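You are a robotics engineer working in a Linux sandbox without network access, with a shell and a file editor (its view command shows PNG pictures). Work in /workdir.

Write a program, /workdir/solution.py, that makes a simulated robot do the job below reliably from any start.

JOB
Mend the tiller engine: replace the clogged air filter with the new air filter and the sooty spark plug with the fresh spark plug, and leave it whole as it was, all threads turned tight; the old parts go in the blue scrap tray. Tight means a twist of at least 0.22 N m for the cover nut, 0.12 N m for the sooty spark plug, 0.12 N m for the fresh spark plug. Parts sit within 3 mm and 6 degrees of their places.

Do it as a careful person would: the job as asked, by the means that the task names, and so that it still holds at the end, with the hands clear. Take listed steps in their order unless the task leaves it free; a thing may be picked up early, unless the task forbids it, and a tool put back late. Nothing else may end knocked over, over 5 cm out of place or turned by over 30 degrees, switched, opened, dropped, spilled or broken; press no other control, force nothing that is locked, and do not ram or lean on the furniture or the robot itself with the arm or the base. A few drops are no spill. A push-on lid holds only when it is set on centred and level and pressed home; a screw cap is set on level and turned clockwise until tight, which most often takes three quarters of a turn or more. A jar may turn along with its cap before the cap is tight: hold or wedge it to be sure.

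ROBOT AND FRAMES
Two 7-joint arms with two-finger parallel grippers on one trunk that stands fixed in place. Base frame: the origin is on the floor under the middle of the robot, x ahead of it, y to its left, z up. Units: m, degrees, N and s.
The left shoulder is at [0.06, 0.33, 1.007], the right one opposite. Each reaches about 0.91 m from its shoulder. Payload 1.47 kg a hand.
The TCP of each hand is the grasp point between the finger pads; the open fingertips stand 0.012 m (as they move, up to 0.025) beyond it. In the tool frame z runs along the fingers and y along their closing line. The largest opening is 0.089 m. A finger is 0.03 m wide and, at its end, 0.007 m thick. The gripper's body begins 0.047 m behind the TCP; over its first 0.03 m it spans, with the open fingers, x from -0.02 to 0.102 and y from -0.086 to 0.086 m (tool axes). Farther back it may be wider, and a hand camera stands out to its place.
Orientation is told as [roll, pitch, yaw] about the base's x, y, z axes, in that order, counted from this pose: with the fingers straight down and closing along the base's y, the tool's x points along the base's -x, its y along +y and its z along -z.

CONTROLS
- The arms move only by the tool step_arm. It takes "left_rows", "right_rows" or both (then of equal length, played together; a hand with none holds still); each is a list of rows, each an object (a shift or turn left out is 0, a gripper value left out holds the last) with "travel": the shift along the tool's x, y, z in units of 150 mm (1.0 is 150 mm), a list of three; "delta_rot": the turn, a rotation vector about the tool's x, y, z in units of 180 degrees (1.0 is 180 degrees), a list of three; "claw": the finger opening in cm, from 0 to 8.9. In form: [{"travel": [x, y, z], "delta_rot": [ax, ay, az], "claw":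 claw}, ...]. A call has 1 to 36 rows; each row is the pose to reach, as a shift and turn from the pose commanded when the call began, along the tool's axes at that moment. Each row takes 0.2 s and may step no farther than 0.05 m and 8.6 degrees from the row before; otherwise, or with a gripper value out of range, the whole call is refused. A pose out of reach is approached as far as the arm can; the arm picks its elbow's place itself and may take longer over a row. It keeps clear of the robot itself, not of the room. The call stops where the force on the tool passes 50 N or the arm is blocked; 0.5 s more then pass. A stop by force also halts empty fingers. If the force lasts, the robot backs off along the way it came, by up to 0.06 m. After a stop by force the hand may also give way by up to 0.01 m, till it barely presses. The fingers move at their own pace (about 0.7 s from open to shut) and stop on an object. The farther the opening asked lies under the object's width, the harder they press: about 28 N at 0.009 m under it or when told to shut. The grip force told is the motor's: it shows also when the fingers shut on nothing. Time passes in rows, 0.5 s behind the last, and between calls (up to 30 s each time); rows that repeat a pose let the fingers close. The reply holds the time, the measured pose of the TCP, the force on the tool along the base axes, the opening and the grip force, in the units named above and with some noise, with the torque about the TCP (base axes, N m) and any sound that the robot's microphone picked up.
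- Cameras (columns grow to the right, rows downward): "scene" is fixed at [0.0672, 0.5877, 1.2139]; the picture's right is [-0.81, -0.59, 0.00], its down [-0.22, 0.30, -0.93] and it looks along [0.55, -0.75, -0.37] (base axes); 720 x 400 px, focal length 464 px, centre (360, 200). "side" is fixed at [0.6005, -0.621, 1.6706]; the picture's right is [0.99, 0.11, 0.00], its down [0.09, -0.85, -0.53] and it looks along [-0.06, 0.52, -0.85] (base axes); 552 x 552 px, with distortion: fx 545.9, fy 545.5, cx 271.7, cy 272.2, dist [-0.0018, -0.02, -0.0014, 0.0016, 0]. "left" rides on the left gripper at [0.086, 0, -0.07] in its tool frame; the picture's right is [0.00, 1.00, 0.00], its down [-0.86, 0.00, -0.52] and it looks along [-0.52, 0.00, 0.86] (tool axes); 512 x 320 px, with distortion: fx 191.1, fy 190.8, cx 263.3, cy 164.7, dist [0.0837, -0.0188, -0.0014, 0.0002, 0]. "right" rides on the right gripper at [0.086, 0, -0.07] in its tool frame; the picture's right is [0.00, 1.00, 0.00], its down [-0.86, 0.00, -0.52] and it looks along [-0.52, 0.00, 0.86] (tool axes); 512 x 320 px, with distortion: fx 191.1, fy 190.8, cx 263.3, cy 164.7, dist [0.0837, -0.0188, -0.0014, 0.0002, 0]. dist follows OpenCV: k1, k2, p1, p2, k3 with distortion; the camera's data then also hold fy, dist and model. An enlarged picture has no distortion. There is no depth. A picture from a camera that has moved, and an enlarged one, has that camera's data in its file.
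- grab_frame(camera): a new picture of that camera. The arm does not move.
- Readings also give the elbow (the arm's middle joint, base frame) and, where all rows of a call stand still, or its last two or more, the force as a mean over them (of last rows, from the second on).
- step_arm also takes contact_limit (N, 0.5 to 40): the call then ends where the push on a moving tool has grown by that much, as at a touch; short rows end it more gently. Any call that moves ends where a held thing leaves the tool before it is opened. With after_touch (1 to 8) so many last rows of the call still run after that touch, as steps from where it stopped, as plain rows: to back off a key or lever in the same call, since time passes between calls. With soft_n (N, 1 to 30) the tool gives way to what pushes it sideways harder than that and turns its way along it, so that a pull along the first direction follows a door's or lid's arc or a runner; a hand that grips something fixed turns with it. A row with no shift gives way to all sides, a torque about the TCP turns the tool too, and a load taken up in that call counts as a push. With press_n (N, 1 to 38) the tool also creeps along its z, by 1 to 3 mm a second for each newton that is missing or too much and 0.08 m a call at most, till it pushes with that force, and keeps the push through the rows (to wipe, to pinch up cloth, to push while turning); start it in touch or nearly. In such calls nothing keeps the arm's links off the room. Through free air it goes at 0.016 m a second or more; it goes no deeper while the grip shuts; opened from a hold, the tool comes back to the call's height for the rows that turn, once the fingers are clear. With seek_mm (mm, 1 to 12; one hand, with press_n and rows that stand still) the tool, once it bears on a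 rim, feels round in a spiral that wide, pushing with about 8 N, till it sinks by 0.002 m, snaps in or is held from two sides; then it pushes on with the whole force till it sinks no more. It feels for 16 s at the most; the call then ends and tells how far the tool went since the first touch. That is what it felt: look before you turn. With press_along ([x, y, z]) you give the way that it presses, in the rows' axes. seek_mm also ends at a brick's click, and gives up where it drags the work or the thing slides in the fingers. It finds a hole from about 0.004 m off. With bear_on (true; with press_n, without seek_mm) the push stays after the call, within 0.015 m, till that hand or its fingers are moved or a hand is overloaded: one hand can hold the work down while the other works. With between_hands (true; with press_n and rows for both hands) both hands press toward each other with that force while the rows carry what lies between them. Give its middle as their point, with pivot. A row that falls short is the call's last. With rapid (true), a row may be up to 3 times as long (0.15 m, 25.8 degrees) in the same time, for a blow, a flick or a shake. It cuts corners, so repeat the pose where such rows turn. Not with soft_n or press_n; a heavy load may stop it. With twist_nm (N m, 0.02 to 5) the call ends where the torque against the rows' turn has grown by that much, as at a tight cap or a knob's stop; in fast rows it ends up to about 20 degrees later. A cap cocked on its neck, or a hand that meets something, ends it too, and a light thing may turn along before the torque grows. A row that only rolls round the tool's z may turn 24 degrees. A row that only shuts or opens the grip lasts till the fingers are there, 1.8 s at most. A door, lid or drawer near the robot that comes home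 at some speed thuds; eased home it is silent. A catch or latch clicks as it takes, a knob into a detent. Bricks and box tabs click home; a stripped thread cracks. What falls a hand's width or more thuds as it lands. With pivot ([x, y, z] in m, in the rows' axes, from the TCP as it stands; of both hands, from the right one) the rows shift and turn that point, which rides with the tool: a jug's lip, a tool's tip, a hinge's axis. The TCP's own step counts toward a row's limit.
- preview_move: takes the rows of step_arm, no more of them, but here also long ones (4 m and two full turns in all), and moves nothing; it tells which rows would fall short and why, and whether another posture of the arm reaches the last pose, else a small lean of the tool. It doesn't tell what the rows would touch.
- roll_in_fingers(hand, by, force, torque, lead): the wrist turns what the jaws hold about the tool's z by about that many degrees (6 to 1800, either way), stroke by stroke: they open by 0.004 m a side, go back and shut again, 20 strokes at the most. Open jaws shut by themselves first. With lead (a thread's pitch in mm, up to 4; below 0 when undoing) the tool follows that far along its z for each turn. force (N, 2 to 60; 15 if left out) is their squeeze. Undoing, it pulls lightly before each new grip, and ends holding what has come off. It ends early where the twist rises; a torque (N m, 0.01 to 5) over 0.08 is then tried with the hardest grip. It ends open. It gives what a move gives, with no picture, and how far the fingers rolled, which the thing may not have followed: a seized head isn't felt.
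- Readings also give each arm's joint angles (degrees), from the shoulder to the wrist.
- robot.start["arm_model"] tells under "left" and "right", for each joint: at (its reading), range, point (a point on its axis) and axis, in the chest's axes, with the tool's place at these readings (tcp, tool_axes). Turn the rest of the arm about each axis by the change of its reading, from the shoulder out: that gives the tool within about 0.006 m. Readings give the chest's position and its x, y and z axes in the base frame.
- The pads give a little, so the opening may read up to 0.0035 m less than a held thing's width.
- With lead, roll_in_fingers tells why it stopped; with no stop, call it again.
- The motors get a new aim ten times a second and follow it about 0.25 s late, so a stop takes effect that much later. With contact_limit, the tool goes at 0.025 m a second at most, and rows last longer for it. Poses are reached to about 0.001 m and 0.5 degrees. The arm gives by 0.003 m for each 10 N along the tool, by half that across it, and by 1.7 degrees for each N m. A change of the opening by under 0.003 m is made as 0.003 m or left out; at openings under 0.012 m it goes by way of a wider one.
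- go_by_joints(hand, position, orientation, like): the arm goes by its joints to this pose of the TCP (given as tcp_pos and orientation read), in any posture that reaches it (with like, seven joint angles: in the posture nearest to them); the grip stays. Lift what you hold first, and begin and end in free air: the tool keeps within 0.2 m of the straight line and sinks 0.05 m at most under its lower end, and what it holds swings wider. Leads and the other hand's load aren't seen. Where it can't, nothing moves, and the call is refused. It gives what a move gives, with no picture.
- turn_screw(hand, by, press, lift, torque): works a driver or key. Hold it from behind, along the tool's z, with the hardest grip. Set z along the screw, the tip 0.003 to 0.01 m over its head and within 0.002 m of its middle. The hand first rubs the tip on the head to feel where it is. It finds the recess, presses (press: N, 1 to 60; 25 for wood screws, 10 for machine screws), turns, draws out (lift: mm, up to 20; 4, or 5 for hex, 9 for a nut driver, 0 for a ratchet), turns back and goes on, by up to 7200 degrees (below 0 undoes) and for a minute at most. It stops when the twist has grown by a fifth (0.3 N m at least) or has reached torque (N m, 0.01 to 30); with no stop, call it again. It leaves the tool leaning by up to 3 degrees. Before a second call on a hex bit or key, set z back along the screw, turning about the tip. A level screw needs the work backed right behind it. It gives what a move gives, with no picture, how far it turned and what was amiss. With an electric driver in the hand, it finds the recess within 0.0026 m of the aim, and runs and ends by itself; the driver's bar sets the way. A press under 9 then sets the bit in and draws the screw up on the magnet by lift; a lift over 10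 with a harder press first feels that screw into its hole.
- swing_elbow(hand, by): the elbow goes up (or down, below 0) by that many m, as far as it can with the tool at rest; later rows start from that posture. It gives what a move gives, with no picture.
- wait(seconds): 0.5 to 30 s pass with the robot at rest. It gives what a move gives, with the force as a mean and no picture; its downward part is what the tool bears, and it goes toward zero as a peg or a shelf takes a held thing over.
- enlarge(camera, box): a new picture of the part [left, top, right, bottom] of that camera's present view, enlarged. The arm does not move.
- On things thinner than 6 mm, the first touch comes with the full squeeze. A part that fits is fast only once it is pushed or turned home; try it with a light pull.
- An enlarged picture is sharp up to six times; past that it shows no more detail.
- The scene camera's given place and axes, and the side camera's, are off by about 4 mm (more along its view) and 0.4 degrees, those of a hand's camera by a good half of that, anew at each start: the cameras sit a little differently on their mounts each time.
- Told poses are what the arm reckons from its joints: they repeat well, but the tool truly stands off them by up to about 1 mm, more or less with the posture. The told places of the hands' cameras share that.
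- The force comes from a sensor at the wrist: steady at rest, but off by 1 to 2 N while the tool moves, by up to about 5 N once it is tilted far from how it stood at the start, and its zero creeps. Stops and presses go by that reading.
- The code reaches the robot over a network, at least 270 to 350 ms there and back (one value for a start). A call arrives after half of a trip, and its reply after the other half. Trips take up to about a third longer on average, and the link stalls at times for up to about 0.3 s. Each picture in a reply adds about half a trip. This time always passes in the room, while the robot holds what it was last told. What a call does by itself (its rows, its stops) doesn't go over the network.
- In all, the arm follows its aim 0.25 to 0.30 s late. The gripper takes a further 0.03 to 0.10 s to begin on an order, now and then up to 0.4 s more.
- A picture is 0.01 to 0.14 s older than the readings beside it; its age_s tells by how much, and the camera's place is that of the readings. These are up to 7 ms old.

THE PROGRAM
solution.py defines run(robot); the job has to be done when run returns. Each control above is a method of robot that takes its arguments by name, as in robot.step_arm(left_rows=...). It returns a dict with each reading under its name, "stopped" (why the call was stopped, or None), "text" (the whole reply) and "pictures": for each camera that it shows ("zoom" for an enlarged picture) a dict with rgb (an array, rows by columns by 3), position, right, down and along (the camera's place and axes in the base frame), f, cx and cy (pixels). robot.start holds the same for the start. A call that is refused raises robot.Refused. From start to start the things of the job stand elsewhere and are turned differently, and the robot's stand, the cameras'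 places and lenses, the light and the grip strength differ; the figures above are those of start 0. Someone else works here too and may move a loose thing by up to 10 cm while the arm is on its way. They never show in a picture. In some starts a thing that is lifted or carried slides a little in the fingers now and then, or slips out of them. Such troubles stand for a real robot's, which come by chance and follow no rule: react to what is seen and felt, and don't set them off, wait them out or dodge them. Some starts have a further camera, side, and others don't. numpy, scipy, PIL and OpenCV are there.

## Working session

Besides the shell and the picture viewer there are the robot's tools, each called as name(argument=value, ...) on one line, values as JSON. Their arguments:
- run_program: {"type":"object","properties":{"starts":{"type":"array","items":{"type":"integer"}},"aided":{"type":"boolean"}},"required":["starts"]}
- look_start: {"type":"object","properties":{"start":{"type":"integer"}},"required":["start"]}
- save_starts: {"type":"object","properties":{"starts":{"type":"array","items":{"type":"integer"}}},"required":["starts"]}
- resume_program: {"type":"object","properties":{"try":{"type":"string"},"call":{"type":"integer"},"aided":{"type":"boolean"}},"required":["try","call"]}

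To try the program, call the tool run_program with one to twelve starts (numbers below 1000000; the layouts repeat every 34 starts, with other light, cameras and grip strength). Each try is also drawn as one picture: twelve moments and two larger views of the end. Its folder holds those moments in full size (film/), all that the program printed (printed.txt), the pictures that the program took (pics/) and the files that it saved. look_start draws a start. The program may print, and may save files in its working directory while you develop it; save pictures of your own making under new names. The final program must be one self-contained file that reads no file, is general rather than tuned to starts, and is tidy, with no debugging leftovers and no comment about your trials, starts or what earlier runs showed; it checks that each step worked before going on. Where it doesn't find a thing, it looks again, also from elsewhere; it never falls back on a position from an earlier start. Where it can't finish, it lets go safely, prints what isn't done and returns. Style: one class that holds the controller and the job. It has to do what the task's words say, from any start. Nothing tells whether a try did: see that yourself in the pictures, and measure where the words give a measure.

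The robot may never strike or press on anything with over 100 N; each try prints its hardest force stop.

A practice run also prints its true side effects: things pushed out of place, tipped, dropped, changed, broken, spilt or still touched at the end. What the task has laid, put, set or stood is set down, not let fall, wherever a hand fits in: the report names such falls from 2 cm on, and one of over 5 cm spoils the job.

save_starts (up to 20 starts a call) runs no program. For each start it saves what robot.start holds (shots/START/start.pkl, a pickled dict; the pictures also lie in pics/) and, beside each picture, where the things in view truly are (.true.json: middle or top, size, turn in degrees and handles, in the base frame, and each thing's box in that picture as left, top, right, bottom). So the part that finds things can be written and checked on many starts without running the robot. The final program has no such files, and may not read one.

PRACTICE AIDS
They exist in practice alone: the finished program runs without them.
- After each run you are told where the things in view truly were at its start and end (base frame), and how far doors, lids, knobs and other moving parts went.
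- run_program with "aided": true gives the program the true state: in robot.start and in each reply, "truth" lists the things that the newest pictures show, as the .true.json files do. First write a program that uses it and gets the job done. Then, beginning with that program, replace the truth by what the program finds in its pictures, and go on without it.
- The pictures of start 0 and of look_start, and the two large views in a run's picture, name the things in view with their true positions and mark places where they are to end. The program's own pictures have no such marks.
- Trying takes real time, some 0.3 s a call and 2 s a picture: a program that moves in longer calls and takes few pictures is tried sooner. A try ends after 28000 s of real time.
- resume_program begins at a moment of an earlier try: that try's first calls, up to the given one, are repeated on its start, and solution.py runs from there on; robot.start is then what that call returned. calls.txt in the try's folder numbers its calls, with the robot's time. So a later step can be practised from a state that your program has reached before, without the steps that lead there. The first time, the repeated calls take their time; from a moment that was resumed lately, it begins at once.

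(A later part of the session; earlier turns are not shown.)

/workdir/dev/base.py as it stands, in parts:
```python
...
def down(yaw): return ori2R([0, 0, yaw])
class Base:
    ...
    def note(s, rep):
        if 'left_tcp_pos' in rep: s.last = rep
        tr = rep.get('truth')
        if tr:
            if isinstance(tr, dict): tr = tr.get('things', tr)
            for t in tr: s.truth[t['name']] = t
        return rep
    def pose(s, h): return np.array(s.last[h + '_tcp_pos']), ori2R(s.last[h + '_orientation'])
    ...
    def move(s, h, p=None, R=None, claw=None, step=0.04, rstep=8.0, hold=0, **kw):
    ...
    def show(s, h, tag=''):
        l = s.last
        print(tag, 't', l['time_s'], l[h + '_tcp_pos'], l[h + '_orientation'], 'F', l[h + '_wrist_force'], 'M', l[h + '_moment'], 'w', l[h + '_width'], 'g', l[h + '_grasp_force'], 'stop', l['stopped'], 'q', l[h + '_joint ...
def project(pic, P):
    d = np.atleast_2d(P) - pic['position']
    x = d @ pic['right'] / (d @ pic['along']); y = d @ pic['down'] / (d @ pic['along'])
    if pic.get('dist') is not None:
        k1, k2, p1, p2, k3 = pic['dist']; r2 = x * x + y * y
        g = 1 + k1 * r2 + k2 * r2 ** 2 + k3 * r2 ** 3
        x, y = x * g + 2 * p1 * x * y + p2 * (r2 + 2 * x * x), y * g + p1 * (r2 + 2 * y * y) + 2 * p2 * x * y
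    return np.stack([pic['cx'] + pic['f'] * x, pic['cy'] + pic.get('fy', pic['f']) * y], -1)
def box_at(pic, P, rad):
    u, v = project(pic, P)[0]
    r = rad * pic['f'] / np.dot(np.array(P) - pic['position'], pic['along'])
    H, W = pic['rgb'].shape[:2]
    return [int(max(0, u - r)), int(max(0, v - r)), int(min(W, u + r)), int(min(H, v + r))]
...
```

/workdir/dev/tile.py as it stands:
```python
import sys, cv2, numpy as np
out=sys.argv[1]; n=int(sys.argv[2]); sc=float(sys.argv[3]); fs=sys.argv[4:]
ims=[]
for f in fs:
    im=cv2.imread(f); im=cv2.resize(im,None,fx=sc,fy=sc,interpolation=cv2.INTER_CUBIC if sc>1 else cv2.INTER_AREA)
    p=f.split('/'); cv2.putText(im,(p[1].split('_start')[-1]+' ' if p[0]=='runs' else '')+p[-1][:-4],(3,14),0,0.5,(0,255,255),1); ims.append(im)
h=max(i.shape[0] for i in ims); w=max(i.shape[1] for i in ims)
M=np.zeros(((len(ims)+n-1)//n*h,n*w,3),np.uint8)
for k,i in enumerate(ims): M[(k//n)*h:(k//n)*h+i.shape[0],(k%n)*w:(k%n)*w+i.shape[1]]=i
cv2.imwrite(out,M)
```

resume_program(try="runs/006_start2", call=224, aided=true)

```text
start 2: the program ran to its end; ended at 501 s after 43 calls; force stops 0; side effects: none; picture: runs/007_start2/film.png
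truly, at the start (base frame, m): new air filter middle [0.735, -0.227, 0.764], turned 100.0 degrees; air cleaner cover middle [0.6, -0.132, 0.865], turned -90.0 degrees; fresh spark plug middle [0.706, -0.149, 0.749], turned -75.0 degrees; cover nut middle [0.6, -0.132, 0.909], turned -90.0 degrees; sooty spark plug middle [0.6, -0.012, 0.895], turned -90.0 degrees; blue scrap tray top [0.61, 0.22, 0.744], turned -90.0 degrees
truly, at the end (base frame, m): new air filter middle [0.735, -0.227, 0.764], turned 100.0 degrees; air cleaner cover middle [0.601, -0.419, 0.773], turned -91.0 degrees; fresh spark plug middle [0.706, -0.149, 0.749], turned -75.0 degrees; cover nut middle [0.48, -0.42, 0.75], turned 87.0 degrees; sooty spark plug middle [0.6, -0.012, 0.9], turned 18.0 degrees; blue scrap tray top [0.61, 0.22, 0.744], turned -90.0 degrees; scrap tray middle [0.61, 0.22, 0.755], turned -90.0 degrees; leaflet middle [0.952, -0.019, 0.873], turned -80.0 degrees
ax0 1 323.9 [0.5997, -0.0114, 0.9802] [0.6, 0.4, -90.0]
ax0 1 325.0 [0.5997, -0.0114, 0.9802] [0.6, 0.4, -90.0]
ax0 1 326.1 [0.6006, -0.0121, 0.9804] [0.6, 0.4, -90.0]
ax0 1 327.1 [0.6011, -0.0112, 0.9802] [0.6, 0.4, -90.0]
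ax0 1 328.2 [0.6012, -0.0111, 0.9803] [0.6, 0.4, -90.0]
ax0 1 329.3 [0.6011, -0.0111, 0.9803] [0.6, 0.4, -90.0]
ax0 -1 330.4 [0.6011, -0.011, 0.9803] [0.6, 0.4, -90.0]
ax0 -1 331.5 [0.6012, -0.0111, 0.9803] [0.6, 0.4, -90.0]
ax0 -1 332.6 [0.6012, -0.0111, 0.9803] [0.6, 0.4, -90.0]
ax0 -1 333.6 [0.6005, -0.0121, 0.9805] [0.7, 0.4, -90.0]
ax0 -1 334.7 [0.5999, -0.0113, 0.9802] [0.6, 0.4, -90.0]
ax0 -1 335.8 [0.5999, -0.0113, 0.9803] [0.6, 0.4, -90.0]
ax2 1 336.9 [0.5999, -0.0113, 0.9803] [0.6, 0.4, -90.0]
ax2 1 337.9 [0.5999, -0.0113, 0.9803] [0.6, 0.4, -90.0]
ax2 1 339.1 [0.5994, -0.0114, 0.9813] [0.6, 0.4, -90.0]
ax2 1 340.1 [0.5995, -0.0113, 0.9813] [0.6, 0.4, -90.0]
ax2 1 341.2 [0.5995, -0.0114, 0.9813] [0.6, 0.4, -90.0]
ax2 1 342.3 [0.5996, -0.0112, 0.9822] [0.6, 0.4, -90.0]
ax2 -1 343.4 [0.5997, -0.0115, 0.9814] [0.6, 0.4, -90.0]
ax2 -1 344.5 [0.5997, -0.0115, 0.9814] [0.6, 0.4, -90.0]
ax2 -1 345.6 [0.5997, -0.0116, 0.9814] [0.6, 0.4, -90.0]
ax2 -1 346.6 [0.5997, -0.0114, 0.9805] [0.6, 0.4, -90.0]
ax2 -1 347.7 [0.5997, -0.0114, 0.9805] [0.6, 0.4, -90.0]
ax2 -1 348.8 [0.5997, -0.0114, 0.9805] [0.6, 0.4, -90.0]
go 354.2 [0.5997, -0.0124, 0.9799] [0.0, -0.1, -90.1]
wait 357.1 [0.5998, -0.0123, 0.9799] [0.0, -0.1, -90.1]
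 t 364.4 [0.6, -0.0114, 0.9012] [0.0, 0.1, -90.0] F [0.2, -0.4, -0.1] M [0.06, 0.02, 0.01] w 0.0319 g 0.0 stop None q [31.3, 34.0, -1.1, 80.7, 0.8, 65.2, -59.9]
grip t 365.7 [0.5998, -0.0112, 0.9013] [-0.3, -0.3, -90.0] F [-1.4, -0.6, 0.1] M [0.06, 0.06, 0.0] w 0.0208 g 27.9 stop None q [31.4, 34.4, -1.1, 79.9, 0.6, 66.1, -59.7]
roll t 435.9 [0.5997, -0.0124, 0.9037] [0.2, -0.5, -91.5] F [0.4, -0.3, -0.1] M [0.04, 0.06, 0.02] w 0.0315 g 0.0 stop None q [21.3, 34.4, 12.8, 80.5, -8.4, 66.1, -53.2]
['time_s: 435.9', 'fingers rolled: -720.0', 'strokes: 7']
sooty spark plug: [0.6, -0.012, 0.897] yaw -91.0 tilt 0 [0.865, 0.93]
roll t 499.9 [0.6007, -0.0121, 0.9074] [0.0, -0.9, 18.3] F [0.3, -0.2, -0.3] M [0.03, 0.05, 0.01] w 0.0315 g 0.0 stop None q [4.9, 38.1, 36.0, 80.7, -23.3, 67.8, -154.7]
['time_s: 499.9', 'fingers rolled: -830.0', 'strokes: 6']
sooty spark plug: [0.6, -0.012, 0.9] yaw 18.0 tilt 0 [0.868, 0.932]
```

```bash
cd /workdir; tail -3 runs/007_start2/calls.txt; cat > dev/e6.py <<'E'
def run(robot):
    b = Base(robot); T = b.truth; h = 'right'
    print(robot.start['text'])
    c = np.array([0.6, -0.012, 0.895]); sc = b.note(robot.grab_frame(camera='scene'))['pictures']['scene']
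    def zs(P, r=0.05): b.note(robot.enlarge(camera='scene', box=box_at(sc, P, r)))
    def zh(P, r=0.04):
        pic = b.note(robot.grab_frame(camera=h))['pictures'][h]
        b.note(robot.enlarge(camera=h, box=box_at(pic, P, r)))
    z = 0.9065; zs(c)
    b.move(h, None, down(-72), rstep=22, claw=0.032)
    for k in range(8):
        b.move(h, None, down(-162), rstep=22)
        b.go(h, [0.6, -0.012, z], down(-162)); b.move(h, claw=0.01); b.show(h, 'grip')
        b.move(h, [0.6, -0.012, z + 0.003], hold=3); b.show(h, 'pull'); zs(c); print(b.t('sooty spark plug'))
        if b.last['right_wrist_force'][2] > -2.5: break
        b.move(h, [0.6, -0.012, z]); z += 0.0004
        b.move(h, [0.6, -0.012, z], down(-42), rstep=20); b.show(h, 'undo')
        b.move(h, claw=0.032)
    b.move(h, [0.6, -0.012, z + 0.03], step=0.004); b.show(h, 'up'); zs(c); zh(c + [0, 0, 0.02]); print(b.t('sooty spark plug'))
    b.move(h, [0.6, -0.012, z + 0.06], step=0.004); zs(c); zh(c + [0, 0, -0.02], 0.03)
E
cat dev/base.py dev/e6.py > solution.py
```

```text
265 436.2 s enlarge
266 499.9 s roll_in_fingers
267 500.2 s enlarge
```

resume_program(try="runs/007_start2", call=266, aided=true)

```text
start 2: the program ran to its end; ended at 565 s after 52 calls; force stops 0; side effects: te plug old is still touched; picture: runs/008_start2/film.png
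truly, at the start (base frame, m): new air filter middle [0.735, -0.227, 0.764], turned 100.0 degrees; air cleaner cover middle [0.6, -0.132, 0.865], turned -90.0 degrees; fresh spark plug middle [0.706, -0.149, 0.749], turned -75.0 degrees; cover nut middle [0.6, -0.132, 0.909], turned -90.0 degrees; sooty spark plug middle [0.6, -0.012, 0.895], turned -90.0 degrees; blue scrap tray top [0.61, 0.22, 0.744], turned -90.0 degrees
truly, at the end (base frame, m): new air filter middle [0.735, -0.227, 0.764], turned 100.0 degrees; air cleaner cover middle [0.601, -0.419, 0.773], turned -91.0 degrees; fresh spark plug middle [0.706, -0.149, 0.749], turned -75.0 degrees; cover nut middle [0.48, -0.42, 0.75], turned 87.0 degrees; clogged air filter middle [0.48, -0.32, 0.764], turned -90.0 degrees; sooty spark plug middle [0.6, -0.012, 0.96], turned 18.0 degrees; blue scrap tray top [0.61, 0.22, 0.744], turned -90.0 degrees; scrap tray middle [0.61, 0.22, 0.755], turned -90.0 degrees; leaflet middle [0.952, -0.019, 0.873], turned -80.0 degrees
 position: [0.0001, 0.0, 1.0069]
chest axes: [[1.0, 0.0, 0.0], [0.0, 1.0, 0.0], [0.0, 0.0, 1.0]]
fingers rolled: -830.0
strokes: 6
grip t 507.3 [0.6, -0.0121, 0.9062] [-0.2, 0.1, -162.0] F [0.5, -0.9, -0.1] M [-0.01, 0.04, 0.0] w 0.0208 g 27.7 stop None q [26.7, 33.7, 5.0, 80.5, -2.9, 65.8, 14.1]
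pull t 509.0 [0.6, -0.0121, 0.9062] [-0.2, 0.1, -162.0] F [1.5, 0.3, -7.4] M [0.02, 0.0, 0.0] w 0.0208 g 28.6 stop None q [26.7, 33.7, 5.0, 80.5, -2.9, 65.8, 14.1]
sooty spark plug: [0.6, -0.012, 0.9] yaw 18.0 tilt 0 [0.868, 0.932]
undo t 512.9 [0.5995, -0.0119, 0.9066] [-0.2, 0.1, -42.0] F [-0.9, -0.3, -0.2] M [0.03, 0.08, -0.02] w 0.0208 g 27.9 stop None q [11.9, 36.4, 26.0, 79.5, -16.2, 68.0, -98.4]
grip t 523.1 [0.5997, -0.0121, 0.9062] [0.0, 0.1, -162.2] F [0.3, 0.1, -0.1] M [0.02, 0.05, 0.0] w 0.0208 g 27.8 stop None q [26.6, 33.6, 5.3, 80.6, -3.3, 65.8, 14.6]
pull t 524.8 [0.5997, -0.0121, 0.9062] [0.0, 0.1, -162.2] F [1.4, 0.8, -7.2] M [0.05, 0.01, 0.01] w 0.0208 g 28.3 stop None q [26.6, 33.6, 5.3, 80.6, -3.3, 65.8, 14.6]
sooty spark plug: [0.6, -0.012, 0.901] yaw 138.0 tilt 0 [0.868, 0.933]
undo t 528.7 [0.5997, -0.0122, 0.9066] [0.2, 0.0, -42.0] F [0.4, -0.1, -0.1] M [0.01, 0.07, 0.02] w 0.0208 g 27.6 stop None q [11.5, 36.0, 26.3, 80.4, -16.4, 67.1, -98.3]
grip t 538.9 [0.6004, -0.0121, 0.909] [-0.4, 0.2, -161.8] F [-0.2, -2.1, 0.6] M [0.04, 0.02, 0.0] w 0.0208 g 28.0 stop None q [26.1, 33.5, 5.8, 80.4, -3.1, 66.0, 14.0]
pull t 540.6 [0.6004, -0.0121, 0.909] [-0.4, 0.2, -161.8] F [1.1, -0.3, -4.9] M [0.03, 0.0, -0.01] w 0.0208 g 28.1 stop None q [26.1, 33.5, 5.8, 80.4, -3.1, 66.0, 14.0]
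sooty spark plug: [0.6, -0.012, 0.901] yaw -102.0 tilt 0 [0.869, 0.933]
undo t 544.3 [0.5997, -0.012, 0.9089] [0.3, 0.3, -41.7] F [-0.3, -0.6, 0.0] M [0.03, 0.04, 0.0] w 0.0208 g 28.1 stop None q [11.2, 36.0, 26.8, 80.1, -16.3, 67.4, -98.6]
grip t 554.5 [0.6003, -0.0121, 0.908] [0.0, -0.3, -161.6] F [0.3, 0.0, 0.0] M [0.0, 0.05, 0.01] w 0.0208 g 27.9 stop None q [26.1, 34.1, 6.0, 79.6, -3.6, 66.8, 14.1]
pull t 556.1 [0.5999, -0.0121, 0.9106] [0.0, -0.3, -161.6] F [0.2, 0.0, -0.6] M [-0.01, 0.04, -0.01] w 0.0208 g 28.3 stop None q [26.1, 33.9, 6.0, 79.4, -3.6, 67.2, 14.1]
sooty spark plug: [0.6, -0.012, 0.904] yaw 18.0 tilt 0 [0.871, 0.936]
up t 559.0 [0.6, -0.0127, 0.9374] [0.0, -0.3, -161.6] F [0.3, 0.1, -0.7] M [-0.01, 0.06, 0.01] w 0.0208 g 27.8 stop None q [26.1, 32.9, 6.1, 76.5, -3.4, 71.0, 14.0]
sooty spark plug: [0.6, -0.013, 0.93] yaw 18.0 tilt 0 [0.898, 0.963]
```

```bash
cd /workdir; R=runs/008_start2; tail -8 $R/calls.txt; python3 dev/tile.py dev/m1.png 3 0.85 $(ls $R/pics/*zoom.png | tail -6)
```

```text
311 559.0 s step_arm
312 559.3 s enlarge
313 559.9 s grab_frame
314 560.4 s enlarge
315 563.1 s step_arm
316 563.4 s enlarge
317 564.0 s grab_frame
318 564.6 s enlarge
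```

View /workdir/dev/m1.png

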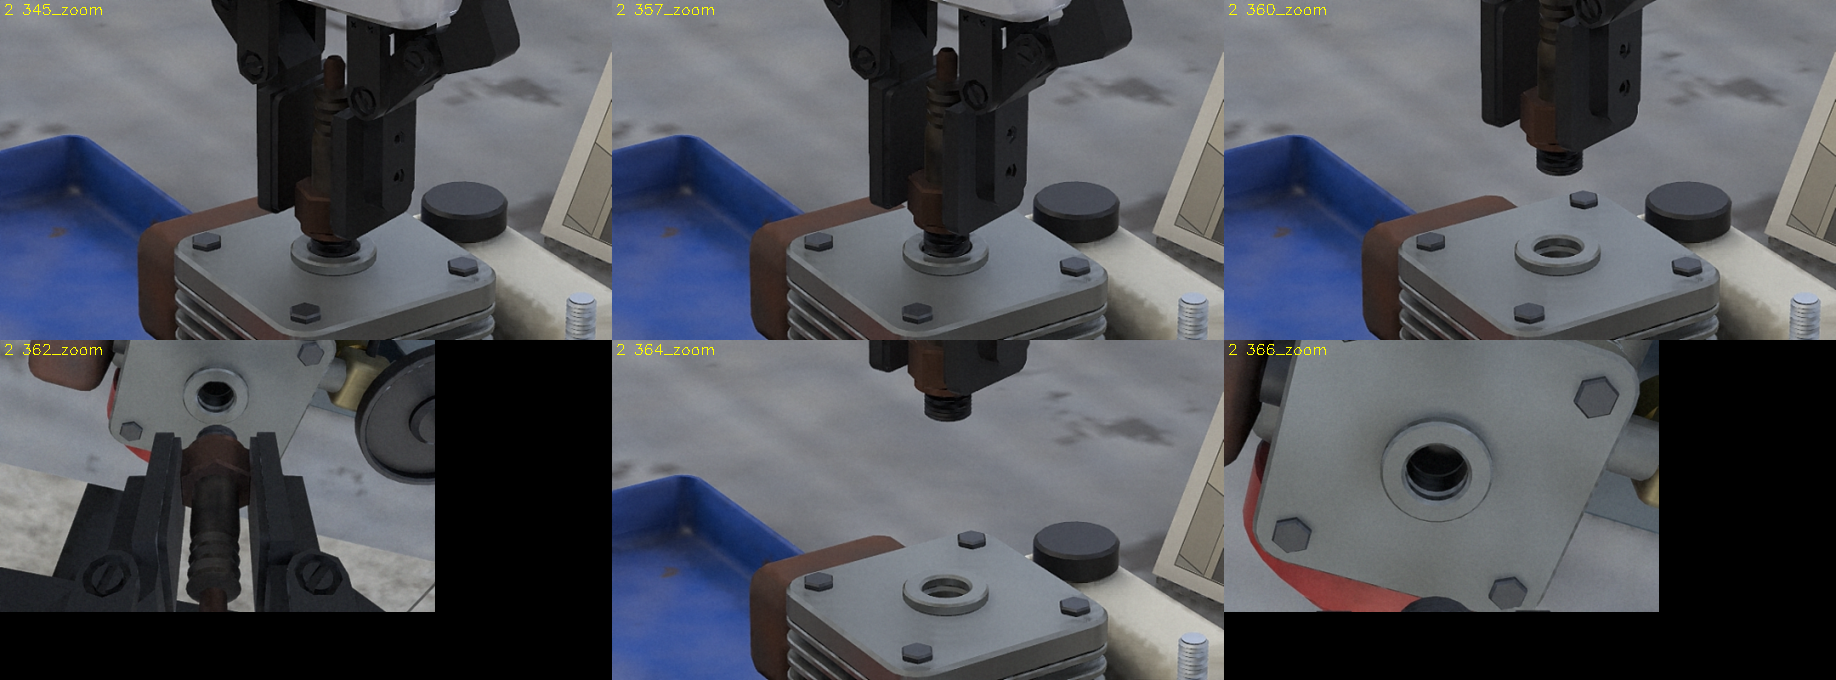

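```bash
cd /workdir; cat >> dev/base.py <<'E'
def _extra(s):
    return [l for l in s.last['text'].split('\n') if not l.startswith(('left_', 'right_', 'chest', 'time_s', 'right joints', 'left joints'))]
Base.extra = _extra
def _zs(s, P, r=0.05):
    if not hasattr(s, 'sc'): s.sc = s.note(s.r.grab_frame(camera='scene'))['pictures']['scene']
    return s.note(s.r.enlarge(camera='scene', box=box_at(s.sc, P, r)))
def _zh(s, h, P, r=0.04):
    pic = s.note(s.r.grab_frame(camera=h))['pictures'][h]
    return s.note(s.r.enlarge(camera=h, box=box_at(pic, P, r)))
Base.zs = _zs; Base.zh = _zh
E
sed -i "s/'g', l\[h + '_grasp_force'\], 'stop', l\['stopped'\], 'q', l\[h + '_joint angles'\])/'g', l[h + '_grasp_force'], 'stop', (l['stopped'] or '')[:70])/" dev/base.py
cat > dev/e7.py <<'E'
def run(robot):
    b = Base(robot); h = 'right'
    c = np.array([0.6, -0.012, 0.895]); Y = -162
    for dx in (0.0035, 0.0025, 0.0015, 0.0):
        b.go(h, [0.6 + dx, -0.012, 0.915], down(Y)); b.show(h, f'over {dx}')
        b.move(h, [0.6 + dx, -0.012, 0.903], step=0.001, contact_limit=4); b.show(h, 'touch')
        b.move(h, press_n=5, hold=5); b.show(h, 'press'); print(b.extra())
        b.zs(c); print(b.t('sooty spark plug'))
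        if dx: b.move(h, b.cmd[h][0] + [0, 0, 0.008])
    b.move(h, claw=0.032); b.note(robot.wait(seconds=3)); b.zs(c); print(b.t('sooty spark plug'))
    for k in range(12):
        p = b.pose(h)[0]
        b.move(h, None, down(Y + 90), rstep=22)
        b.go(h, [0.6, -0.012, p[2]], down(Y + 180)); b.move(h, claw=0.01)
        b.move(h, None, down(Y + 90), rstep=15, press_n=4, twist_nm=0.15); b.show(h, f'in {k}a')
        if not b.last['stopped']:
            b.move(h, None, down(Y), rstep=15, press_n=4, twist_nm=0.15); b.show(h, f'in {k}b')
        b.zs(c); print(b.t('sooty spark plug'))
        if b.last['stopped']: break
        b.move(h, claw=0.032)
    print(b.extra())
    for k in range(25):
        b.move(h, None, b.cmd[h][1] @ Rot.from_rotvec([0, 0, np.radians(2)]).as_matrix(), hold=3); b.show(h, 'tight'); print(b.extra())
        if k % 5 == 4: b.zs(c); print(b.t('sooty spark plug'))
E
cat dev/base.py dev/e7.py > solution.py
```

```text
(no output)
```

resume_program(try="runs/008_start2", call=315, aided=true)

```text
start 2: the program ran to its end; ended at 830 s after 175 calls; force stops 0; side effects: te plug old is still touched; picture: runs/009_start2/film.png
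truly, at the start (base frame, m): new air filter middle [0.735, -0.227, 0.764], turned 100.0 degrees; air cleaner cover middle [0.6, -0.132, 0.865], turned -90.0 degrees; fresh spark plug middle [0.706, -0.149, 0.749], turned -75.0 degrees; cover nut middle [0.6, -0.132, 0.909], turned -90.0 degrees; sooty spark plug middle [0.6, -0.012, 0.895], turned -90.0 degrees; blue scrap tray top [0.61, 0.22, 0.744], turned -90.0 degrees
truly, at the end (base frame, m): new air filter middle [0.735, -0.227, 0.764], turned 100.0 degrees; air cleaner cover middle [0.601, -0.419, 0.773], turned -91.0 degrees; fresh spark plug middle [0.706, -0.149, 0.749], turned -75.0 degrees; cover nut middle [0.48, -0.42, 0.75], turned 87.0 degrees; clogged air filter middle [0.48, -0.32, 0.764], turned -90.0 degrees; sooty spark plug middle [0.6, -0.012, 0.895], turned 16.0 degrees; blue scrap tray top [0.61, 0.22, 0.744], turned -90.0 degrees; scrap tray middle [0.61, 0.22, 0.755], turned -90.0 degrees; leaflet middle [0.952, -0.019, 0.873], turned -80.0 degrees
 [0.5995, -0.0121, 0.8969] [0.0, -0.1, -166.3] F [0.8, -0.5, -0.1] M [0.03, 0.06, 0.5] w 0.0212 g 27.3 stop 
[]
tight t 800.4 [0.5996, -0.0121, 0.8969] [0.0, -0.1, -168.3] F [0.9, -0.7, -0.2] M [0.02, 0.08, 0.6] w 0.0216 g 28.0 stop 
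[]
tight t 802.1 [0.5996, -0.012, 0.8969] [0.0, -0.1, -170.6] F [0.7, -0.6, -0.3] M [0.02, 0.06, 0.53] w 0.0221 g 27.4 stop 
[]
sooty spark plug: [0.6, -0.012, 0.895] yaw 16.0 tilt 0 [0.863, 0.927]
tight t 804.4 [0.5996, -0.012, 0.8969] [0.0, -0.1, -172.4] F [0.6, -0.5, -0.3] M [0.03, 0.08, 0.45] w 0.0225 g 27.4 stop 
[]
tight t 806.1 [0.5996, -0.012, 0.8969] [0.0, -0.1, -174.4] F [0.8, -0.4, -0.1] M [0.03, 0.1, 0.49] w 0.0229 g 27.8 stop 
[]
tight t 807.8 [0.5996, -0.012, 0.8969] [0.0, -0.1, -176.5] F [0.6, -0.4, -0.1] M [0.01, 0.07, 0.44] w 0.0229 g 27.6 stop 
[]
tight t 809.5 [0.5996, -0.012, 0.8969] [0.0, -0.1, -178.7] F [0.7, -0.4, -0.3] M [0.03, 0.08, 0.41] w 0.0231 g 27.7 stop 
[]
tight t 811.1 [0.5996, -0.012, 0.8969] [0.0, -0.1, 179.3] F [0.6, -0.3, -0.2] M [0.03, 0.08, 0.38] w 0.0231 g 27.9 stop 
[]
sooty spark plug: [0.6, -0.012, 0.895] yaw 16.0 tilt 0 [0.863, 0.927]
tight t 813.4 [0.5996, -0.012, 0.8969] [0.0, -0.1, 177.3] F [0.6, -0.4, -0.2] M [0.05, 0.09, 0.34] w 0.0235 g 28.0 stop 
[]
tight t 815.1 [0.5996, -0.012, 0.8969] [0.0, -0.1, 175.2] F [0.6, -0.5, -0.3] M [0.04, 0.09, 0.32] w 0.0235 g 28.3 stop 
[]
tight t 816.7 [0.5996, -0.012, 0.8969] [0.0, 0.0, 173.0] F [0.7, -0.6, -0.2] M [0.03, 0.1, 0.33] w 0.0235 g 28.1 stop 
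[]
tight t 818.4 [0.5996, -0.012, 0.8968] [0.0, 0.0, 171.2] F [0.7, -0.6, -0.2] M [0.05, 0.1, 0.25] w 0.0239 g 28.3 stop 
[]
tight t 820.1 [0.5996, -0.012, 0.8968] [0.0, 0.0, 169.2] F [0.7, -0.4, -0.3] M [0.05, 0.11, 0.27] w 0.0239 g 27.8 stop 
[]
sooty spark plug: [0.6, -0.012, 0.895] yaw 16.0 tilt 0 [0.863, 0.927]
tight t 822.3 [0.5996, -0.012, 0.8968] [0.0, 0.0, 167.0] F [0.5, -0.2, -0.2] M [0.06, 0.08, 0.22] w 0.0239 g 27.7 stop 
[]
tight t 824.0 [0.5995, -0.0119, 0.8969] [0.2, -0.2, 165.1] F [0.4, 0.3, 0.0] M [0.0, 0.12, 0.23] w 0.0239 g 28.2 stop 
[]
tight t 825.7 [0.5996, -0.0119, 0.8969] [0.2, -0.2, 162.7] F [0.7, -0.4, -0.3] M [0.05, 0.09, 0.24] w 0.0239 g 28.3 stop 
[]
tight t 827.4 [0.5995, -0.0118, 0.8969] [0.2, -0.2, 161.0] F [0.7, -0.4, -0.4] M [0.05, 0.09, 0.16] w 0.0239 g 27.4 stop 
[]
tight t 829.1 [0.5995, -0.0118, 0.8969] [0.2, -0.2, 158.9] F [0.7, -0.4, -0.2] M [0.04, 0.09, 0.18] w 0.0235 g 27.8 stop 
[]
sooty spark plug: [0.6, -0.012, 0.895] yaw 16.0 tilt 0 [0.863, 0.927]
```

```bash
cd /workdir; R=runs/009_start2; grep -v '^\[\]' $R/printed.txt | cut -c1-170 | head -58
```

```text
over 0.0035 t 568.7 [0.6037, -0.0123, 0.9146] [-0.1, 0.5, -161.6] F [0.4, 0.0, -0.6] M [0.0, 0.07, 0.02] w 0.0208 g 27.5 stop 
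touch t 571.0 [0.6042, -0.0121, 0.9112] [-0.1, 0.5, -161.6] F [0.3, 0.0, 0.3] M [0.0, 0.04, 0.01] w 0.0208 g 27.9 stop stopped in row 7 (right hand): the force on the too
press t 573.1 [0.6044, -0.0119, 0.9111] [-0.1, 0.6, -161.7] F [-1.8, -1.1, 5.7] M [-0.08, 0.11, 0.0] w 0.0208 g 27.8 stop 
sooty spark plug: [0.604, -0.012, 0.904] yaw 18.0 tilt 1 [0.872, 0.937]
over 0.0025 t 580.7 [0.6019, -0.0122, 0.9149] [0.0, -0.1, -161.9] F [0.4, 0.0, -0.5] M [0.0, 0.07, 0.01] w 0.0208 g 28.2 stop 
touch t 583.5 [0.6017, -0.0121, 0.9101] [0.0, -0.2, -161.9] F [-0.2, 0.0, -0.2] M [-0.01, 0.08, 0.0] w 0.0208 g 27.8 stop stopped in row 10 (right hand): the force on the
press t 585.6 [0.6018, -0.0119, 0.91] [0.0, -0.2, -161.8] F [-3.4, -0.8, 4.3] M [-0.03, 0.17, 0.0] w 0.0208 g 27.8 stop 
sooty spark plug: [0.602, -0.012, 0.903] yaw 18.0 tilt 0 [0.871, 0.936]
over 0.0015 t 592.7 [0.6021, -0.0117, 0.9156] [-0.3, 0.3, -162.4] F [0.2, 0.0, -0.6] M [0.01, 0.04, 0.0] w 0.0208 g 27.5 stop 
touch t 595.3 [0.6016, -0.0114, 0.9106] [-0.3, 0.2, -162.4] F [-0.2, -0.2, 0.2] M [0.0, 0.07, 0.0] w 0.0208 g 28.0 stop stopped in row 9 (right hand): the force on the to
press t 597.4 [0.6015, -0.0113, 0.9104] [-0.3, 0.3, -162.4] F [-1.8, -1.3, 4.2] M [-0.01, 0.11, 0.0] w 0.0208 g 28.2 stop 
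sooty spark plug: [0.602, -0.011, 0.904] yaw 18.0 tilt 1 [0.871, 0.936]
over 0.0 t 604.4 [0.6003, -0.0125, 0.9142] [-0.2, 0.1, -162.4] F [0.3, 0.1, -0.5] M [-0.01, 0.05, 0.0] w 0.0208 g 28.2 stop 
touch t 607.0 [0.5996, -0.0121, 0.9081] [-0.2, 0.1, -162.4] F [0.2, 0.3, -0.2] M [-0.01, 0.1, 0.01] w 0.0208 g 28.0 stop stopped in row 9 (right hand): the force on the t
press t 609.1 [0.5996, -0.0121, 0.9081] [-0.2, 0.1, -162.4] F [-1.4, -0.9, 4.2] M [-0.05, 0.17, 0.0] w 0.0208 g 27.9 stop 
sooty spark plug: [0.6, -0.012, 0.901] yaw 18.0 tilt 0 [0.869, 0.933]
sooty spark plug: [0.6, -0.012, 0.901] yaw 18.0 tilt 0 [0.869, 0.933]
in 0a t 628.7 [0.5999, -0.0125, 0.9083] [0.1, 0.2, -71.9] F [-0.9, -4.8, 4.7] M [0.03, 0.11, 0.04] w 0.0208 g 27.8 stop 
in 0b t 631.0 [0.5994, -0.0121, 0.908] [0.1, -0.3, -162.0] F [-2.4, -3.5, 3.8] M [0.01, 0.09, 0.04] w 0.0208 g 28.1 stop 
sooty spark plug: [0.6, -0.012, 0.9] yaw -162.0 tilt 0 [0.868, 0.933]
in 1a t 646.3 [0.6, -0.0124, 0.9076] [0.1, 0.0, -72.1] F [-2.4, -3.5, 3.6] M [0.0, 0.05, 0.03] w 0.0208 g 27.8 stop 
in 1b t 648.3 [0.5995, -0.0121, 0.9075] [-0.1, -0.1, -161.8] F [-3.0, -3.0, 3.7] M [-0.01, 0.08, 0.03] w 0.0208 g 28.1 stop 
sooty spark plug: [0.6, -0.012, 0.9] yaw 18.0 tilt 0 [0.868, 0.932]
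in 2a t 663.8 [0.5998, -0.0116, 0.9077] [-0.2, -0.1, -71.8] F [-2.3, -0.3, 3.4] M [0.0, 0.11, 0.02] w 0.0208 g 28.0 stop 
in 2b t 666.0 [0.6002, -0.0122, 0.9074] [0.1, 0.0, -162.4] F [-1.7, -0.2, 3.2] M [-0.02, 0.09, 0.03] w 0.0208 g 27.8 stop 
sooty spark plug: [0.6, -0.012, 0.899] yaw -162.0 tilt 0 [0.867, 0.931]
in 3a t 681.1 [0.5997, -0.0122, 0.9068] [0.3, 0.1, -72.4] F [-1.2, -2.0, 4.0] M [-0.05, 0.14, 0.03] w 0.0208 g 27.7 stop 
in 3b t 683.2 [0.5997, -0.0122, 0.9065] [0.0, 0.1, -161.9] F [-1.5, -1.0, 4.1] M [-0.02, 0.13, 0.03] w 0.0208 g 27.8 stop 
sooty spark plug: [0.6, -0.012, 0.899] yaw 18.0 tilt 0 [0.866, 0.931]
in 4a t 698.6 [0.6, -0.0125, 0.9054] [0.0, 0.1, -72.4] F [-1.2, -1.1, 4.5] M [-0.04, 0.14, 0.03] w 0.0208 g 27.7 stop 
in 4b t 700.6 [0.5992, -0.0123, 0.905] [0.0, 0.0, -161.9] F [-4.8, -2.0, 4.3] M [0.01, 0.08, 0.02] w 0.0208 g 28.0 stop 
sooty spark plug: [0.6, -0.012, 0.898] yaw -162.0 tilt 0 [0.866, 0.93]
in 5a t 715.7 [0.5998, -0.0124, 0.9048] [0.2, -0.3, -71.7] F [-1.7, -1.2, 4.3] M [-0.02, 0.16, 0.02] w 0.0208 g 27.9 stop 
in 5b t 718.1 [0.5993, -0.0123, 0.9044] [-0.2, 0.2, -162.2] F [-0.5, -0.3, 2.7] M [-0.14, 0.18, 0.03] w 0.0208 g 27.7 stop 
sooty spark plug: [0.6, -0.012, 0.897] yaw 18.0 tilt 0 [0.865, 0.93]
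in 6a t 729.7 [0.5998, -0.0124, 0.9015] [-0.2, -0.1, -72.2] F [-0.3, -4.1, 4.0] M [0.06, 0.08, 0.02] w 0.0208 g 27.9 stop 
in 6b t 731.7 [0.5994, -0.0122, 0.9012] [0.0, -0.1, -162.1] F [-1.5, -3.0, 3.9] M [0.18, 0.21, 0.03] w 0.0208 g 28.4 stop 
sooty spark plug: [0.6, -0.012, 0.897] yaw -162.0 tilt 0 [0.864, 0.929]
in 7a t 747.2 [0.5999, -0.0125, 0.8997] [0.3, -0.1, -72.4] F [1.9, -2.0, 3.6] M [-0.14, 0.27, 0.01] w 0.0208 g 27.8 stop 
in 7b t 749.3 [0.5996, -0.0121, 0.8996] [0.1, 0.0, -161.8] F [-0.2, -1.5, 2.8] M [-0.02, 0.08, 0.02] w 0.0208 g 28.4 stop 
sooty spark plug: [0.6, -0.012, 0.896] yaw 18.0 tilt 0 [0.864, 0.928]
in 8a t 764.2 [0.6002, -0.013, 0.8973] [-0.3, 0.2, -72.5] F [-1.3, -3.4, 4.1] M [0.01, 0.1, 0.03] w 0.0208 g 27.8 stop 
in 8b t 766.4 [0.5991, -0.0125, 0.8972] [-0.1, 0.0, -161.9] F [-5.7, -2.9, 5.3] M [0.0, 0.09, 0.03] w 0.0208 g 27.7 stop 
sooty spark plug: [0.6, -0.012, 0.895] yaw -162.0 tilt 0 [0.863, 0.928]
in 9a t 781.5 [0.5999, -0.0127, 0.8973] [0.0, -0.1, -72.1] F [0.4, -0.9, 3.7] M [0.02, 0.1, 0.04] w 0.0208 g 28.0 stop 
in 9b t 784.2 [0.5995, -0.0122, 0.897] [-0.1, -0.3, -152.1] F [0.6, 0.0, 1.2] M [0.04, 0.08, -0.13] w 0.0208 g 28.3 stop stopped in row 6 (right hand): the torque grew by
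sooty spark plug: [0.6, -0.012, 0.895] yaw 28.0 tilt 0 [0.863, 0.927]
['stopped in row 6 (right hand): the torque grew by the amount asked; the commanded pose is now the measured one']
tight t 786.4 [0.5995, -0.0122, 0.897] [-0.1, -0.2, -153.1] F [0.8, -0.2, -0.2] M [0.03, 0.11, 0.16] w 0.0208 g 27.4 stop 
tight t 788.1 [0.5995, -0.0122, 0.897] [-0.1, -0.2, -155.3] F [0.8, -0.5, -0.1] M [0.03, 0.09, 0.19] w 0.0208 g 28.3 stop 
tight t 789.8 [0.5995, -0.0122, 0.897] [-0.1, -0.2, -157.0] F [0.8, -0.4, -0.1] M [0.02, 0.08, 0.18] w 0.0208 g 28.2 stop 
tight t 791.4 [0.5995, -0.0121, 0.8969] [0.0, -0.2, -159.0] F [0.7, -0.4, 0.0] M [0.04, 0.1, 0.25] w 0.0208 g 28.0 stop 
tight t 793.1 [0.5995, -0.0121, 0.8969] [0.0, -0.2, -161.0] F [0.4, -0.1, -0.1] M [0.03, 0.07, 0.21] w 0.0208 g 27.8 stop 
sooty spark plug: [0.6, -0.012, 0.895] yaw 20.0 tilt 0 [0.863, 0.927]
tight t 795.4 [0.5995, -0.0121, 0.8969] [0.0, -0.2, -163.0] F [0.5, 0.0, -0.1] M [0.04, 0.09, 0.21] w 0.0208 g 28.1 stop 
tight t 797.0 [0.5995, -0.0121, 0.8969] [0.0, -0.2, -164.6] F [0.7, -0.2, -0.1] M [0.02, 0.08, 0.42] w 0.0208 g 28.1 stop 
tight t 798.7 [0.5995, -0.0121, 0.8969] [0.0, -0.1, -166.3] F [0.8, -0.5, -0.1] M [0.03, 0.06, 0.5] w 0.0212 g 27.3 stop 
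tight t 800.4 [0.5996, -0.0121, 0.8969] [0.0, -0.1, -168.3] F [0.9, -0.7, -0.2] M [0.02, 0.08, 0.6] w 0.0216 g 28.0 stop 
```

```bash
cd /workdir; cat > dev/e8.py <<'E'
import pickle
def run(robot):
    b = Base(robot); h = 'right'; S = {}
    def keep(n, rep): S[n] = dict(pic=list(rep['pictures'].values())[0], pose=b.pose(h), w=b.last[h + '_width'], lp=b.pose('left'))
    b.move('left', [0.3, 0.45, 1.15], down(20))
    sc = robot.start['pictures']['scene']
    P = np.array([0.52, -0.3, 1.0]); d = P - sc['position']; az = np.degrees(np.arctan2(d[1], d[0]))
    b.move(h, P, down(az - 90)); keep('side', b.zs(P + [0, 0, 0.10], 0.14))
    b.move(h, P, down(az - 180)); keep('front_open', b.zs(P + [0, 0, 0.05], 0.09))
    b.move(h, P, down(az - 180), claw=0.03); keep('front_30', b.zs(P + [0, 0, 0.05], 0.09))
    b.move(h, P, down(az - 90), claw=0.012); keep('side_close', b.zs(P + [0, 0, 0.02], 0.06))
    b.move(h, claw=0.0888)
    def look(n, T, dirv, dist, yaw, rad):
        # camera looks along dirv at T from dist
        a = np.array(dirv, float); a /= np.linalg.norm(a)
        right = down(yaw)[:, 1]; right = right - a * (right @ a); right /= np.linalg.norm(right); dn = np.cross(a, right)
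        C = np.stack([right, dn, a], 1); Ct = np.array([[0, 1, 0], [-0.856, 0, -0.517], [-0.517, 0, 0.856]]).T
        R = Rot.from_matrix(C @ Ct.T).as_matrix(); p = np.array(T) - a * dist - R @ [0.086, 0, -0.07]
        b.move(h, p, R); b.show(h, n); keep(n, b.zh(h, T, rad))
    b.move(h, [0.52, -0.3, 1.02], down(-90))
    look('top', [0.6, -0.06, 0.8], [0, 0, -1], 0.36, -90, 0.12)
    look('top2', [0.6, -0.12, 0.8], [0, 0, -1], 0.36, -90, 0.10)
    look('block', [0.56, -0.312, 0.76], [0, 0, -1], 0.18, -90, 0.035)
    b.move(h, [0.6, -0.25, 1.0], down(-90))
    look('plug', [0.706, -0.149, 0.75], [0, 0, -1], 0.26, -90, 0.04)
    b.move(h, [0.5, -0.3, 1.02], down(-90))
    look('fromy', [0.6, -0.1, 0.83], [0, 1, -0.8], 0.33, -270, 0.12) if False else None
    b.move(h, [0.45, -0.1, 1.0], down(0))
    look('fromx', [0.6, -0.06, 0.83], [1, 0, -0.7], 0.36, 0, 0.12)
    look('blockx', [0.56, -0.312, 0.75], [1, 0, -0.7], 0.25, 0, 0.04)
    keep('scene_eng', b.zs([0.6, -0.08, 0.83], 0.11))
    keep('scene_blk', b.zs([0.56, -0.312, 0.75], 0.04))
    sd = robot.start['pictures']['side']
    keep('side_eng', robot.enlarge(camera='side', box=box_at(sd, [0.6, -0.08, 0.83], 0.16)))
    pickle.dump(S, open('geo.pkl', 'wb'))
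E
cat dev/base.py dev/e8.py > solution.py
```

```text
(no output)
```

run_program(starts=[2], aided=true)

```text
start 2: the program crashed; ended at 50 s after 35 calls; force stops 0; side effects: none; picture: runs/010_start2/film.png
truly, at the start (base frame, m): new air filter middle [0.735, -0.227, 0.764], turned 100.0 degrees; air cleaner cover middle [0.6, -0.132, 0.865], turned -90.0 degrees; fresh spark plug middle [0.706, -0.149, 0.749], turned -75.0 degrees; cover nut middle [0.6, -0.132, 0.909], turned -90.0 degrees; sooty spark plug middle [0.6, -0.012, 0.895], turned -90.0 degrees; blue scrap tray top [0.61, 0.22, 0.744], turned -90.0 degrees
truly, at the end (base frame, m): new air filter middle [0.735, -0.227, 0.764], turned 100.0 degrees; air cleaner cover middle [0.6, -0.132, 0.865], turned -90.0 degrees; fresh spark plug middle [0.706, -0.149, 0.749], turned -75.0 degrees; cover nut middle [0.6, -0.132, 0.909], turned -90.0 degrees; sooty spark plug middle [0.6, -0.012, 0.895], turned -90.0 degrees; blue scrap tray top [0.61, 0.22, 0.744], turned -90.0 degrees
top t 21.6 [0.6003, -0.0972, 1.055] [-0.2, 31.0, -90.1] F [0.1, -0.2, -0.3] M [0.01, 0.01, 0.02] w 0.0884 g 0.1 stop 
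top2 t 24.1 [0.5999, -0.1571, 1.0557] [0.0, 31.2, -90.0] F [0.0, 0.3, -0.2] M [-0.01, 0.0, 0.01] w 0.0884 g 0.1 stop 
block t 27.8 [0.5592, -0.3493, 0.8348] [-0.1, 31.2, -90.0] F [0.3, 0.2, -0.2] M [-0.01, 0.05, 0.04] w 0.0884 g 0.0 stop 
plug t 34.0 [0.706, -0.1854, 0.9062] [0.0, 31.1, -90.2] F [0.1, -0.1, -0.2] M [0.03, 0.02, 0.03] w 0.0884 g 0.0 stop 
fromx t 43.0 [0.412, -0.0602, 1.0067] [0.1, -24.0, -0.3] F [0.3, -0.1, -0.2] M [0.03, 0.01, 0.01] w 0.0884 g 0.0 stop 
blockx t 47.4 [0.4625, -0.3111, 0.8641] [0.1, -23.9, -0.1] F [0.1, -0.1, -0.3] M [0.02, 0.0, 0.0] w 0.0884 g 0.1 stop 
Traceback (most recent call last):
  File "solution.py", line 112, in run
    keep('scene_blk', b.zs([0.56, -0.312, 0.75], 0.04))
                      ~~~~^^^^^^^^^^^^^^^^^^^^^^^^^^^^
  File "solution.py", line 76, in _zs
    return s.note(s.r.enlarge(camera='scene', box=box_at(s.sc, P, r)))
                  ~~~~~~~~~~~^^^^^^^^^^^^^^^^^^^^^^^^^^^^^^^^^^^^^^^^
Refused: 408 is not a number from 0 to 400
```

```bash
cd /workdir; R=runs/010_start2; ls $R/pics/*zoom.png; cat > dev/util.py <<'E'
import json, cv2, numpy as np, sys
sys.path.insert(0,'/workdir/dev')
from base import *
def load(f):
    f=f[:-4] if f.endswith('.png') else f
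    d=json.load(open(f+'.json')); d={k:(np.array(v) if isinstance(v,list) else v) for k,v in d.items()}
    d['rgb']=cv2.imread(f+'.png')[:,:,::-1].copy(); return d
def rect(pic,O,ax,ay,xr,yr,res,grid=0.01,gain=1.0):
    xs=np.arange(xr[0],xr[1],res); ys=np.arange(yr[0],yr[1],res)
    X,Y=np.meshgrid(xs,ys); P=np.array(O)+X[...,None]*np.array(ax)+Y[...,None]*np.array(ay)
    uv=project(pic,P.reshape(-1,3)).reshape(*X.shape,2).astype(np.float32)
    im=cv2.remap(pic['rgb'],uv[...,0],uv[...,1],cv2.INTER_CUBIC)[:,:,::-1].copy()
    im=(255*(im/255.)**(1/gain)).astype(np.uint8); ov=im.copy()
    for g in np.arange(np.ceil(xr[0]/grid),xr[1]/grid):
        u=int(round((g*grid-xr[0])/res)); cv2.line(ov,(u,0),(u,im.shape[0]),(0,255,255) if g else (0,0,255),1)
    for g in np.arange(np.ceil(yr[0]/grid),yr[1]/grid):
        u=int(round((g*grid-yr[0])/res)); cv2.line(ov,(0,u),(im.shape[1],u),(0,255,255) if g else (0,0,255),1)
    im=cv2.addWeighted(im,0.72,ov,0.28,0)
    for g in np.arange(np.ceil(xr[0]/grid),xr[1]/grid):
        u=int(round((g*grid-xr[0])/res)); cv2.putText(im,str(int(round(g*grid*1000))),(u-8,10),0,0.35,(0,255,0),1)
    for g in np.arange(np.ceil(yr[0]/grid),yr[1]/grid):
        u=int(round((g*grid-yr[0])/res)); cv2.putText(im,str(int(round(g*grid*1000))),(0,u+3),0,0.35,(0,255,0),1)
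    return im
def hcat(ims):
    h=max(i.shape[0] for i in ims); return np.hstack([np.pad(i,((0,h-i.shape[0]),(0,4),(0,0))) for i in ims])
def vcat(ims):
    w=max(i.shape[1] for i in ims); return np.vstack([np.pad(i,((0,4),(0,w-i.shape[1]),(0,0))) for i in ims])
E
cat > dev/g1.py <<'E'
from util import *
import glob
fs=sorted(glob.glob('runs/010_start2/pics/*zoom.png')); ps=[load(f) for f in fs]
P=np.array([0.52,-0.3,1.0]); d=P-ps[0]['position']; az=np.degrees(np.arctan2(d[1],d[0]))
R=down(az-90); R2=down(az-180)
a=rect(ps[0],P,R[:,0],R[:,2],(-0.1,0.14),(-0.24,0.04),0.0004,0.02,1.3)
b=rect(ps[1],P,R2[:,1],R2[:,2],(-0.1,0.1),(-0.15,0.04),0.0004,0.02,1.6)
c=rect(ps[2],P,R2[:,1],R2[:,2],(-0.1,0.1),(-0.15,0.04),0.0004,0.02,1.6)
e=rect(ps[3],P,R[:,0],R[:,2],(-0.04,0.04),(-0.08,0.04),0.0002,0.01,1.8)
cv2.imwrite('dev/m1.png',hcat([a,b,c,e]))
E
PYTHONPATH=dev python3 dev/g1.py
```

```text
runs/010_start2/pics/005_zoom.png
runs/010_start2/pics/007_zoom.png
runs/010_start2/pics/010_zoom.png
runs/010_start2/pics/012_zoom.png
runs/010_start2/pics/018_zoom.png
runs/010_start2/pics/022_zoom.png
runs/010_start2/pics/026_zoom.png
runs/010_start2/pics/031_zoom.png
runs/010_start2/pics/037_zoom.png
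runs/010_start2/pics/041_zoom.png
runs/010_start2/pics/042_zoom.pngTraceback (most recent call last):
  File "/workdir/dev/g1.py", line 1, in <module>
    from util import *
  File "/workdir/dev/util.py", line 1, in <module>
    import json, cv2, numpy as np, sys
ModuleNotFoundError: No module named 'cv2'
```

View /workdir/dev/m1.png

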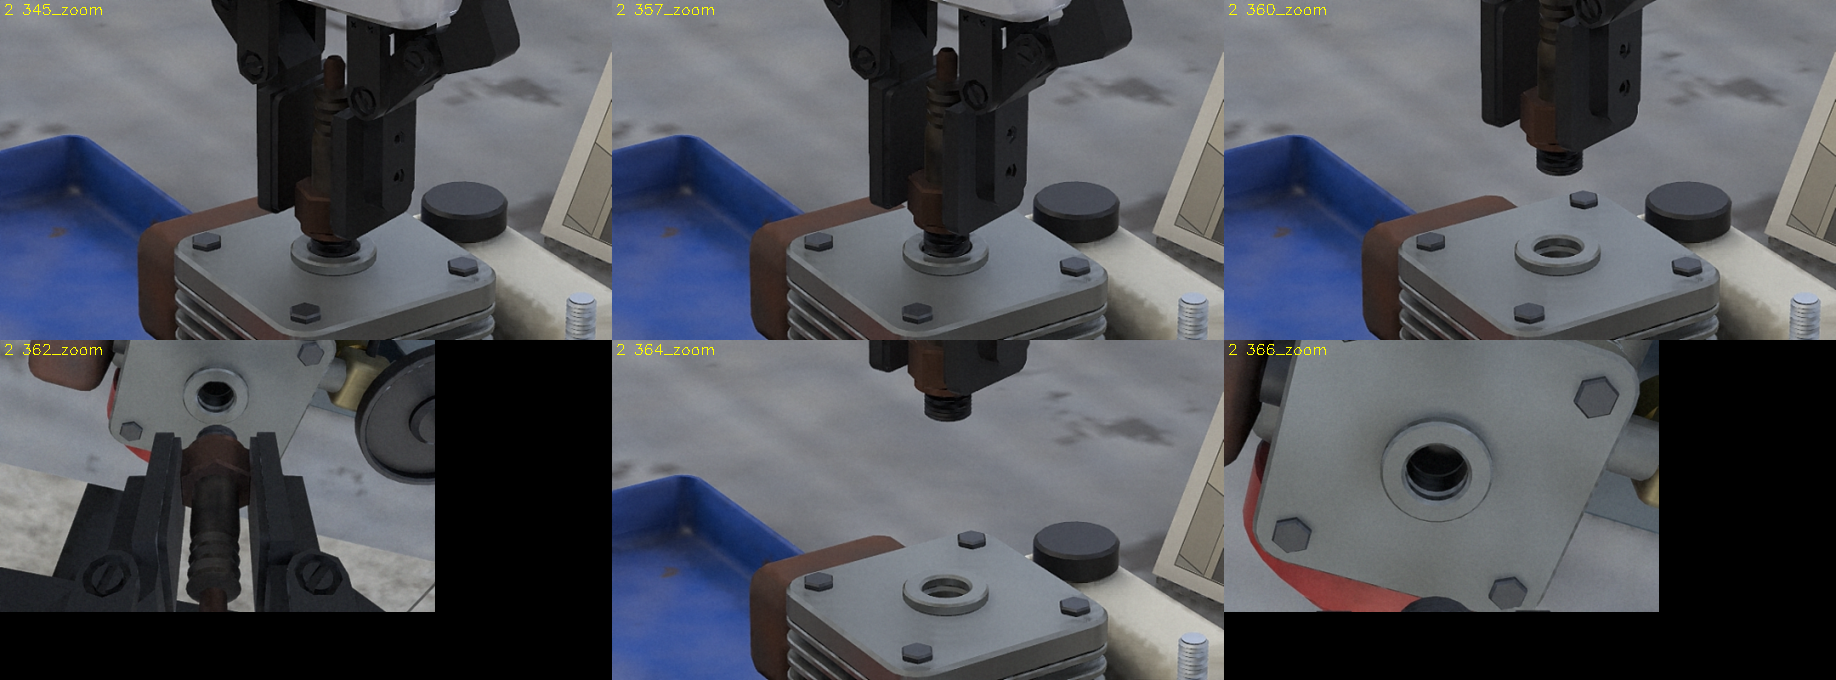

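```bash
cd /workdir; python3 dev/g1.py
```

```text
(no output)
```

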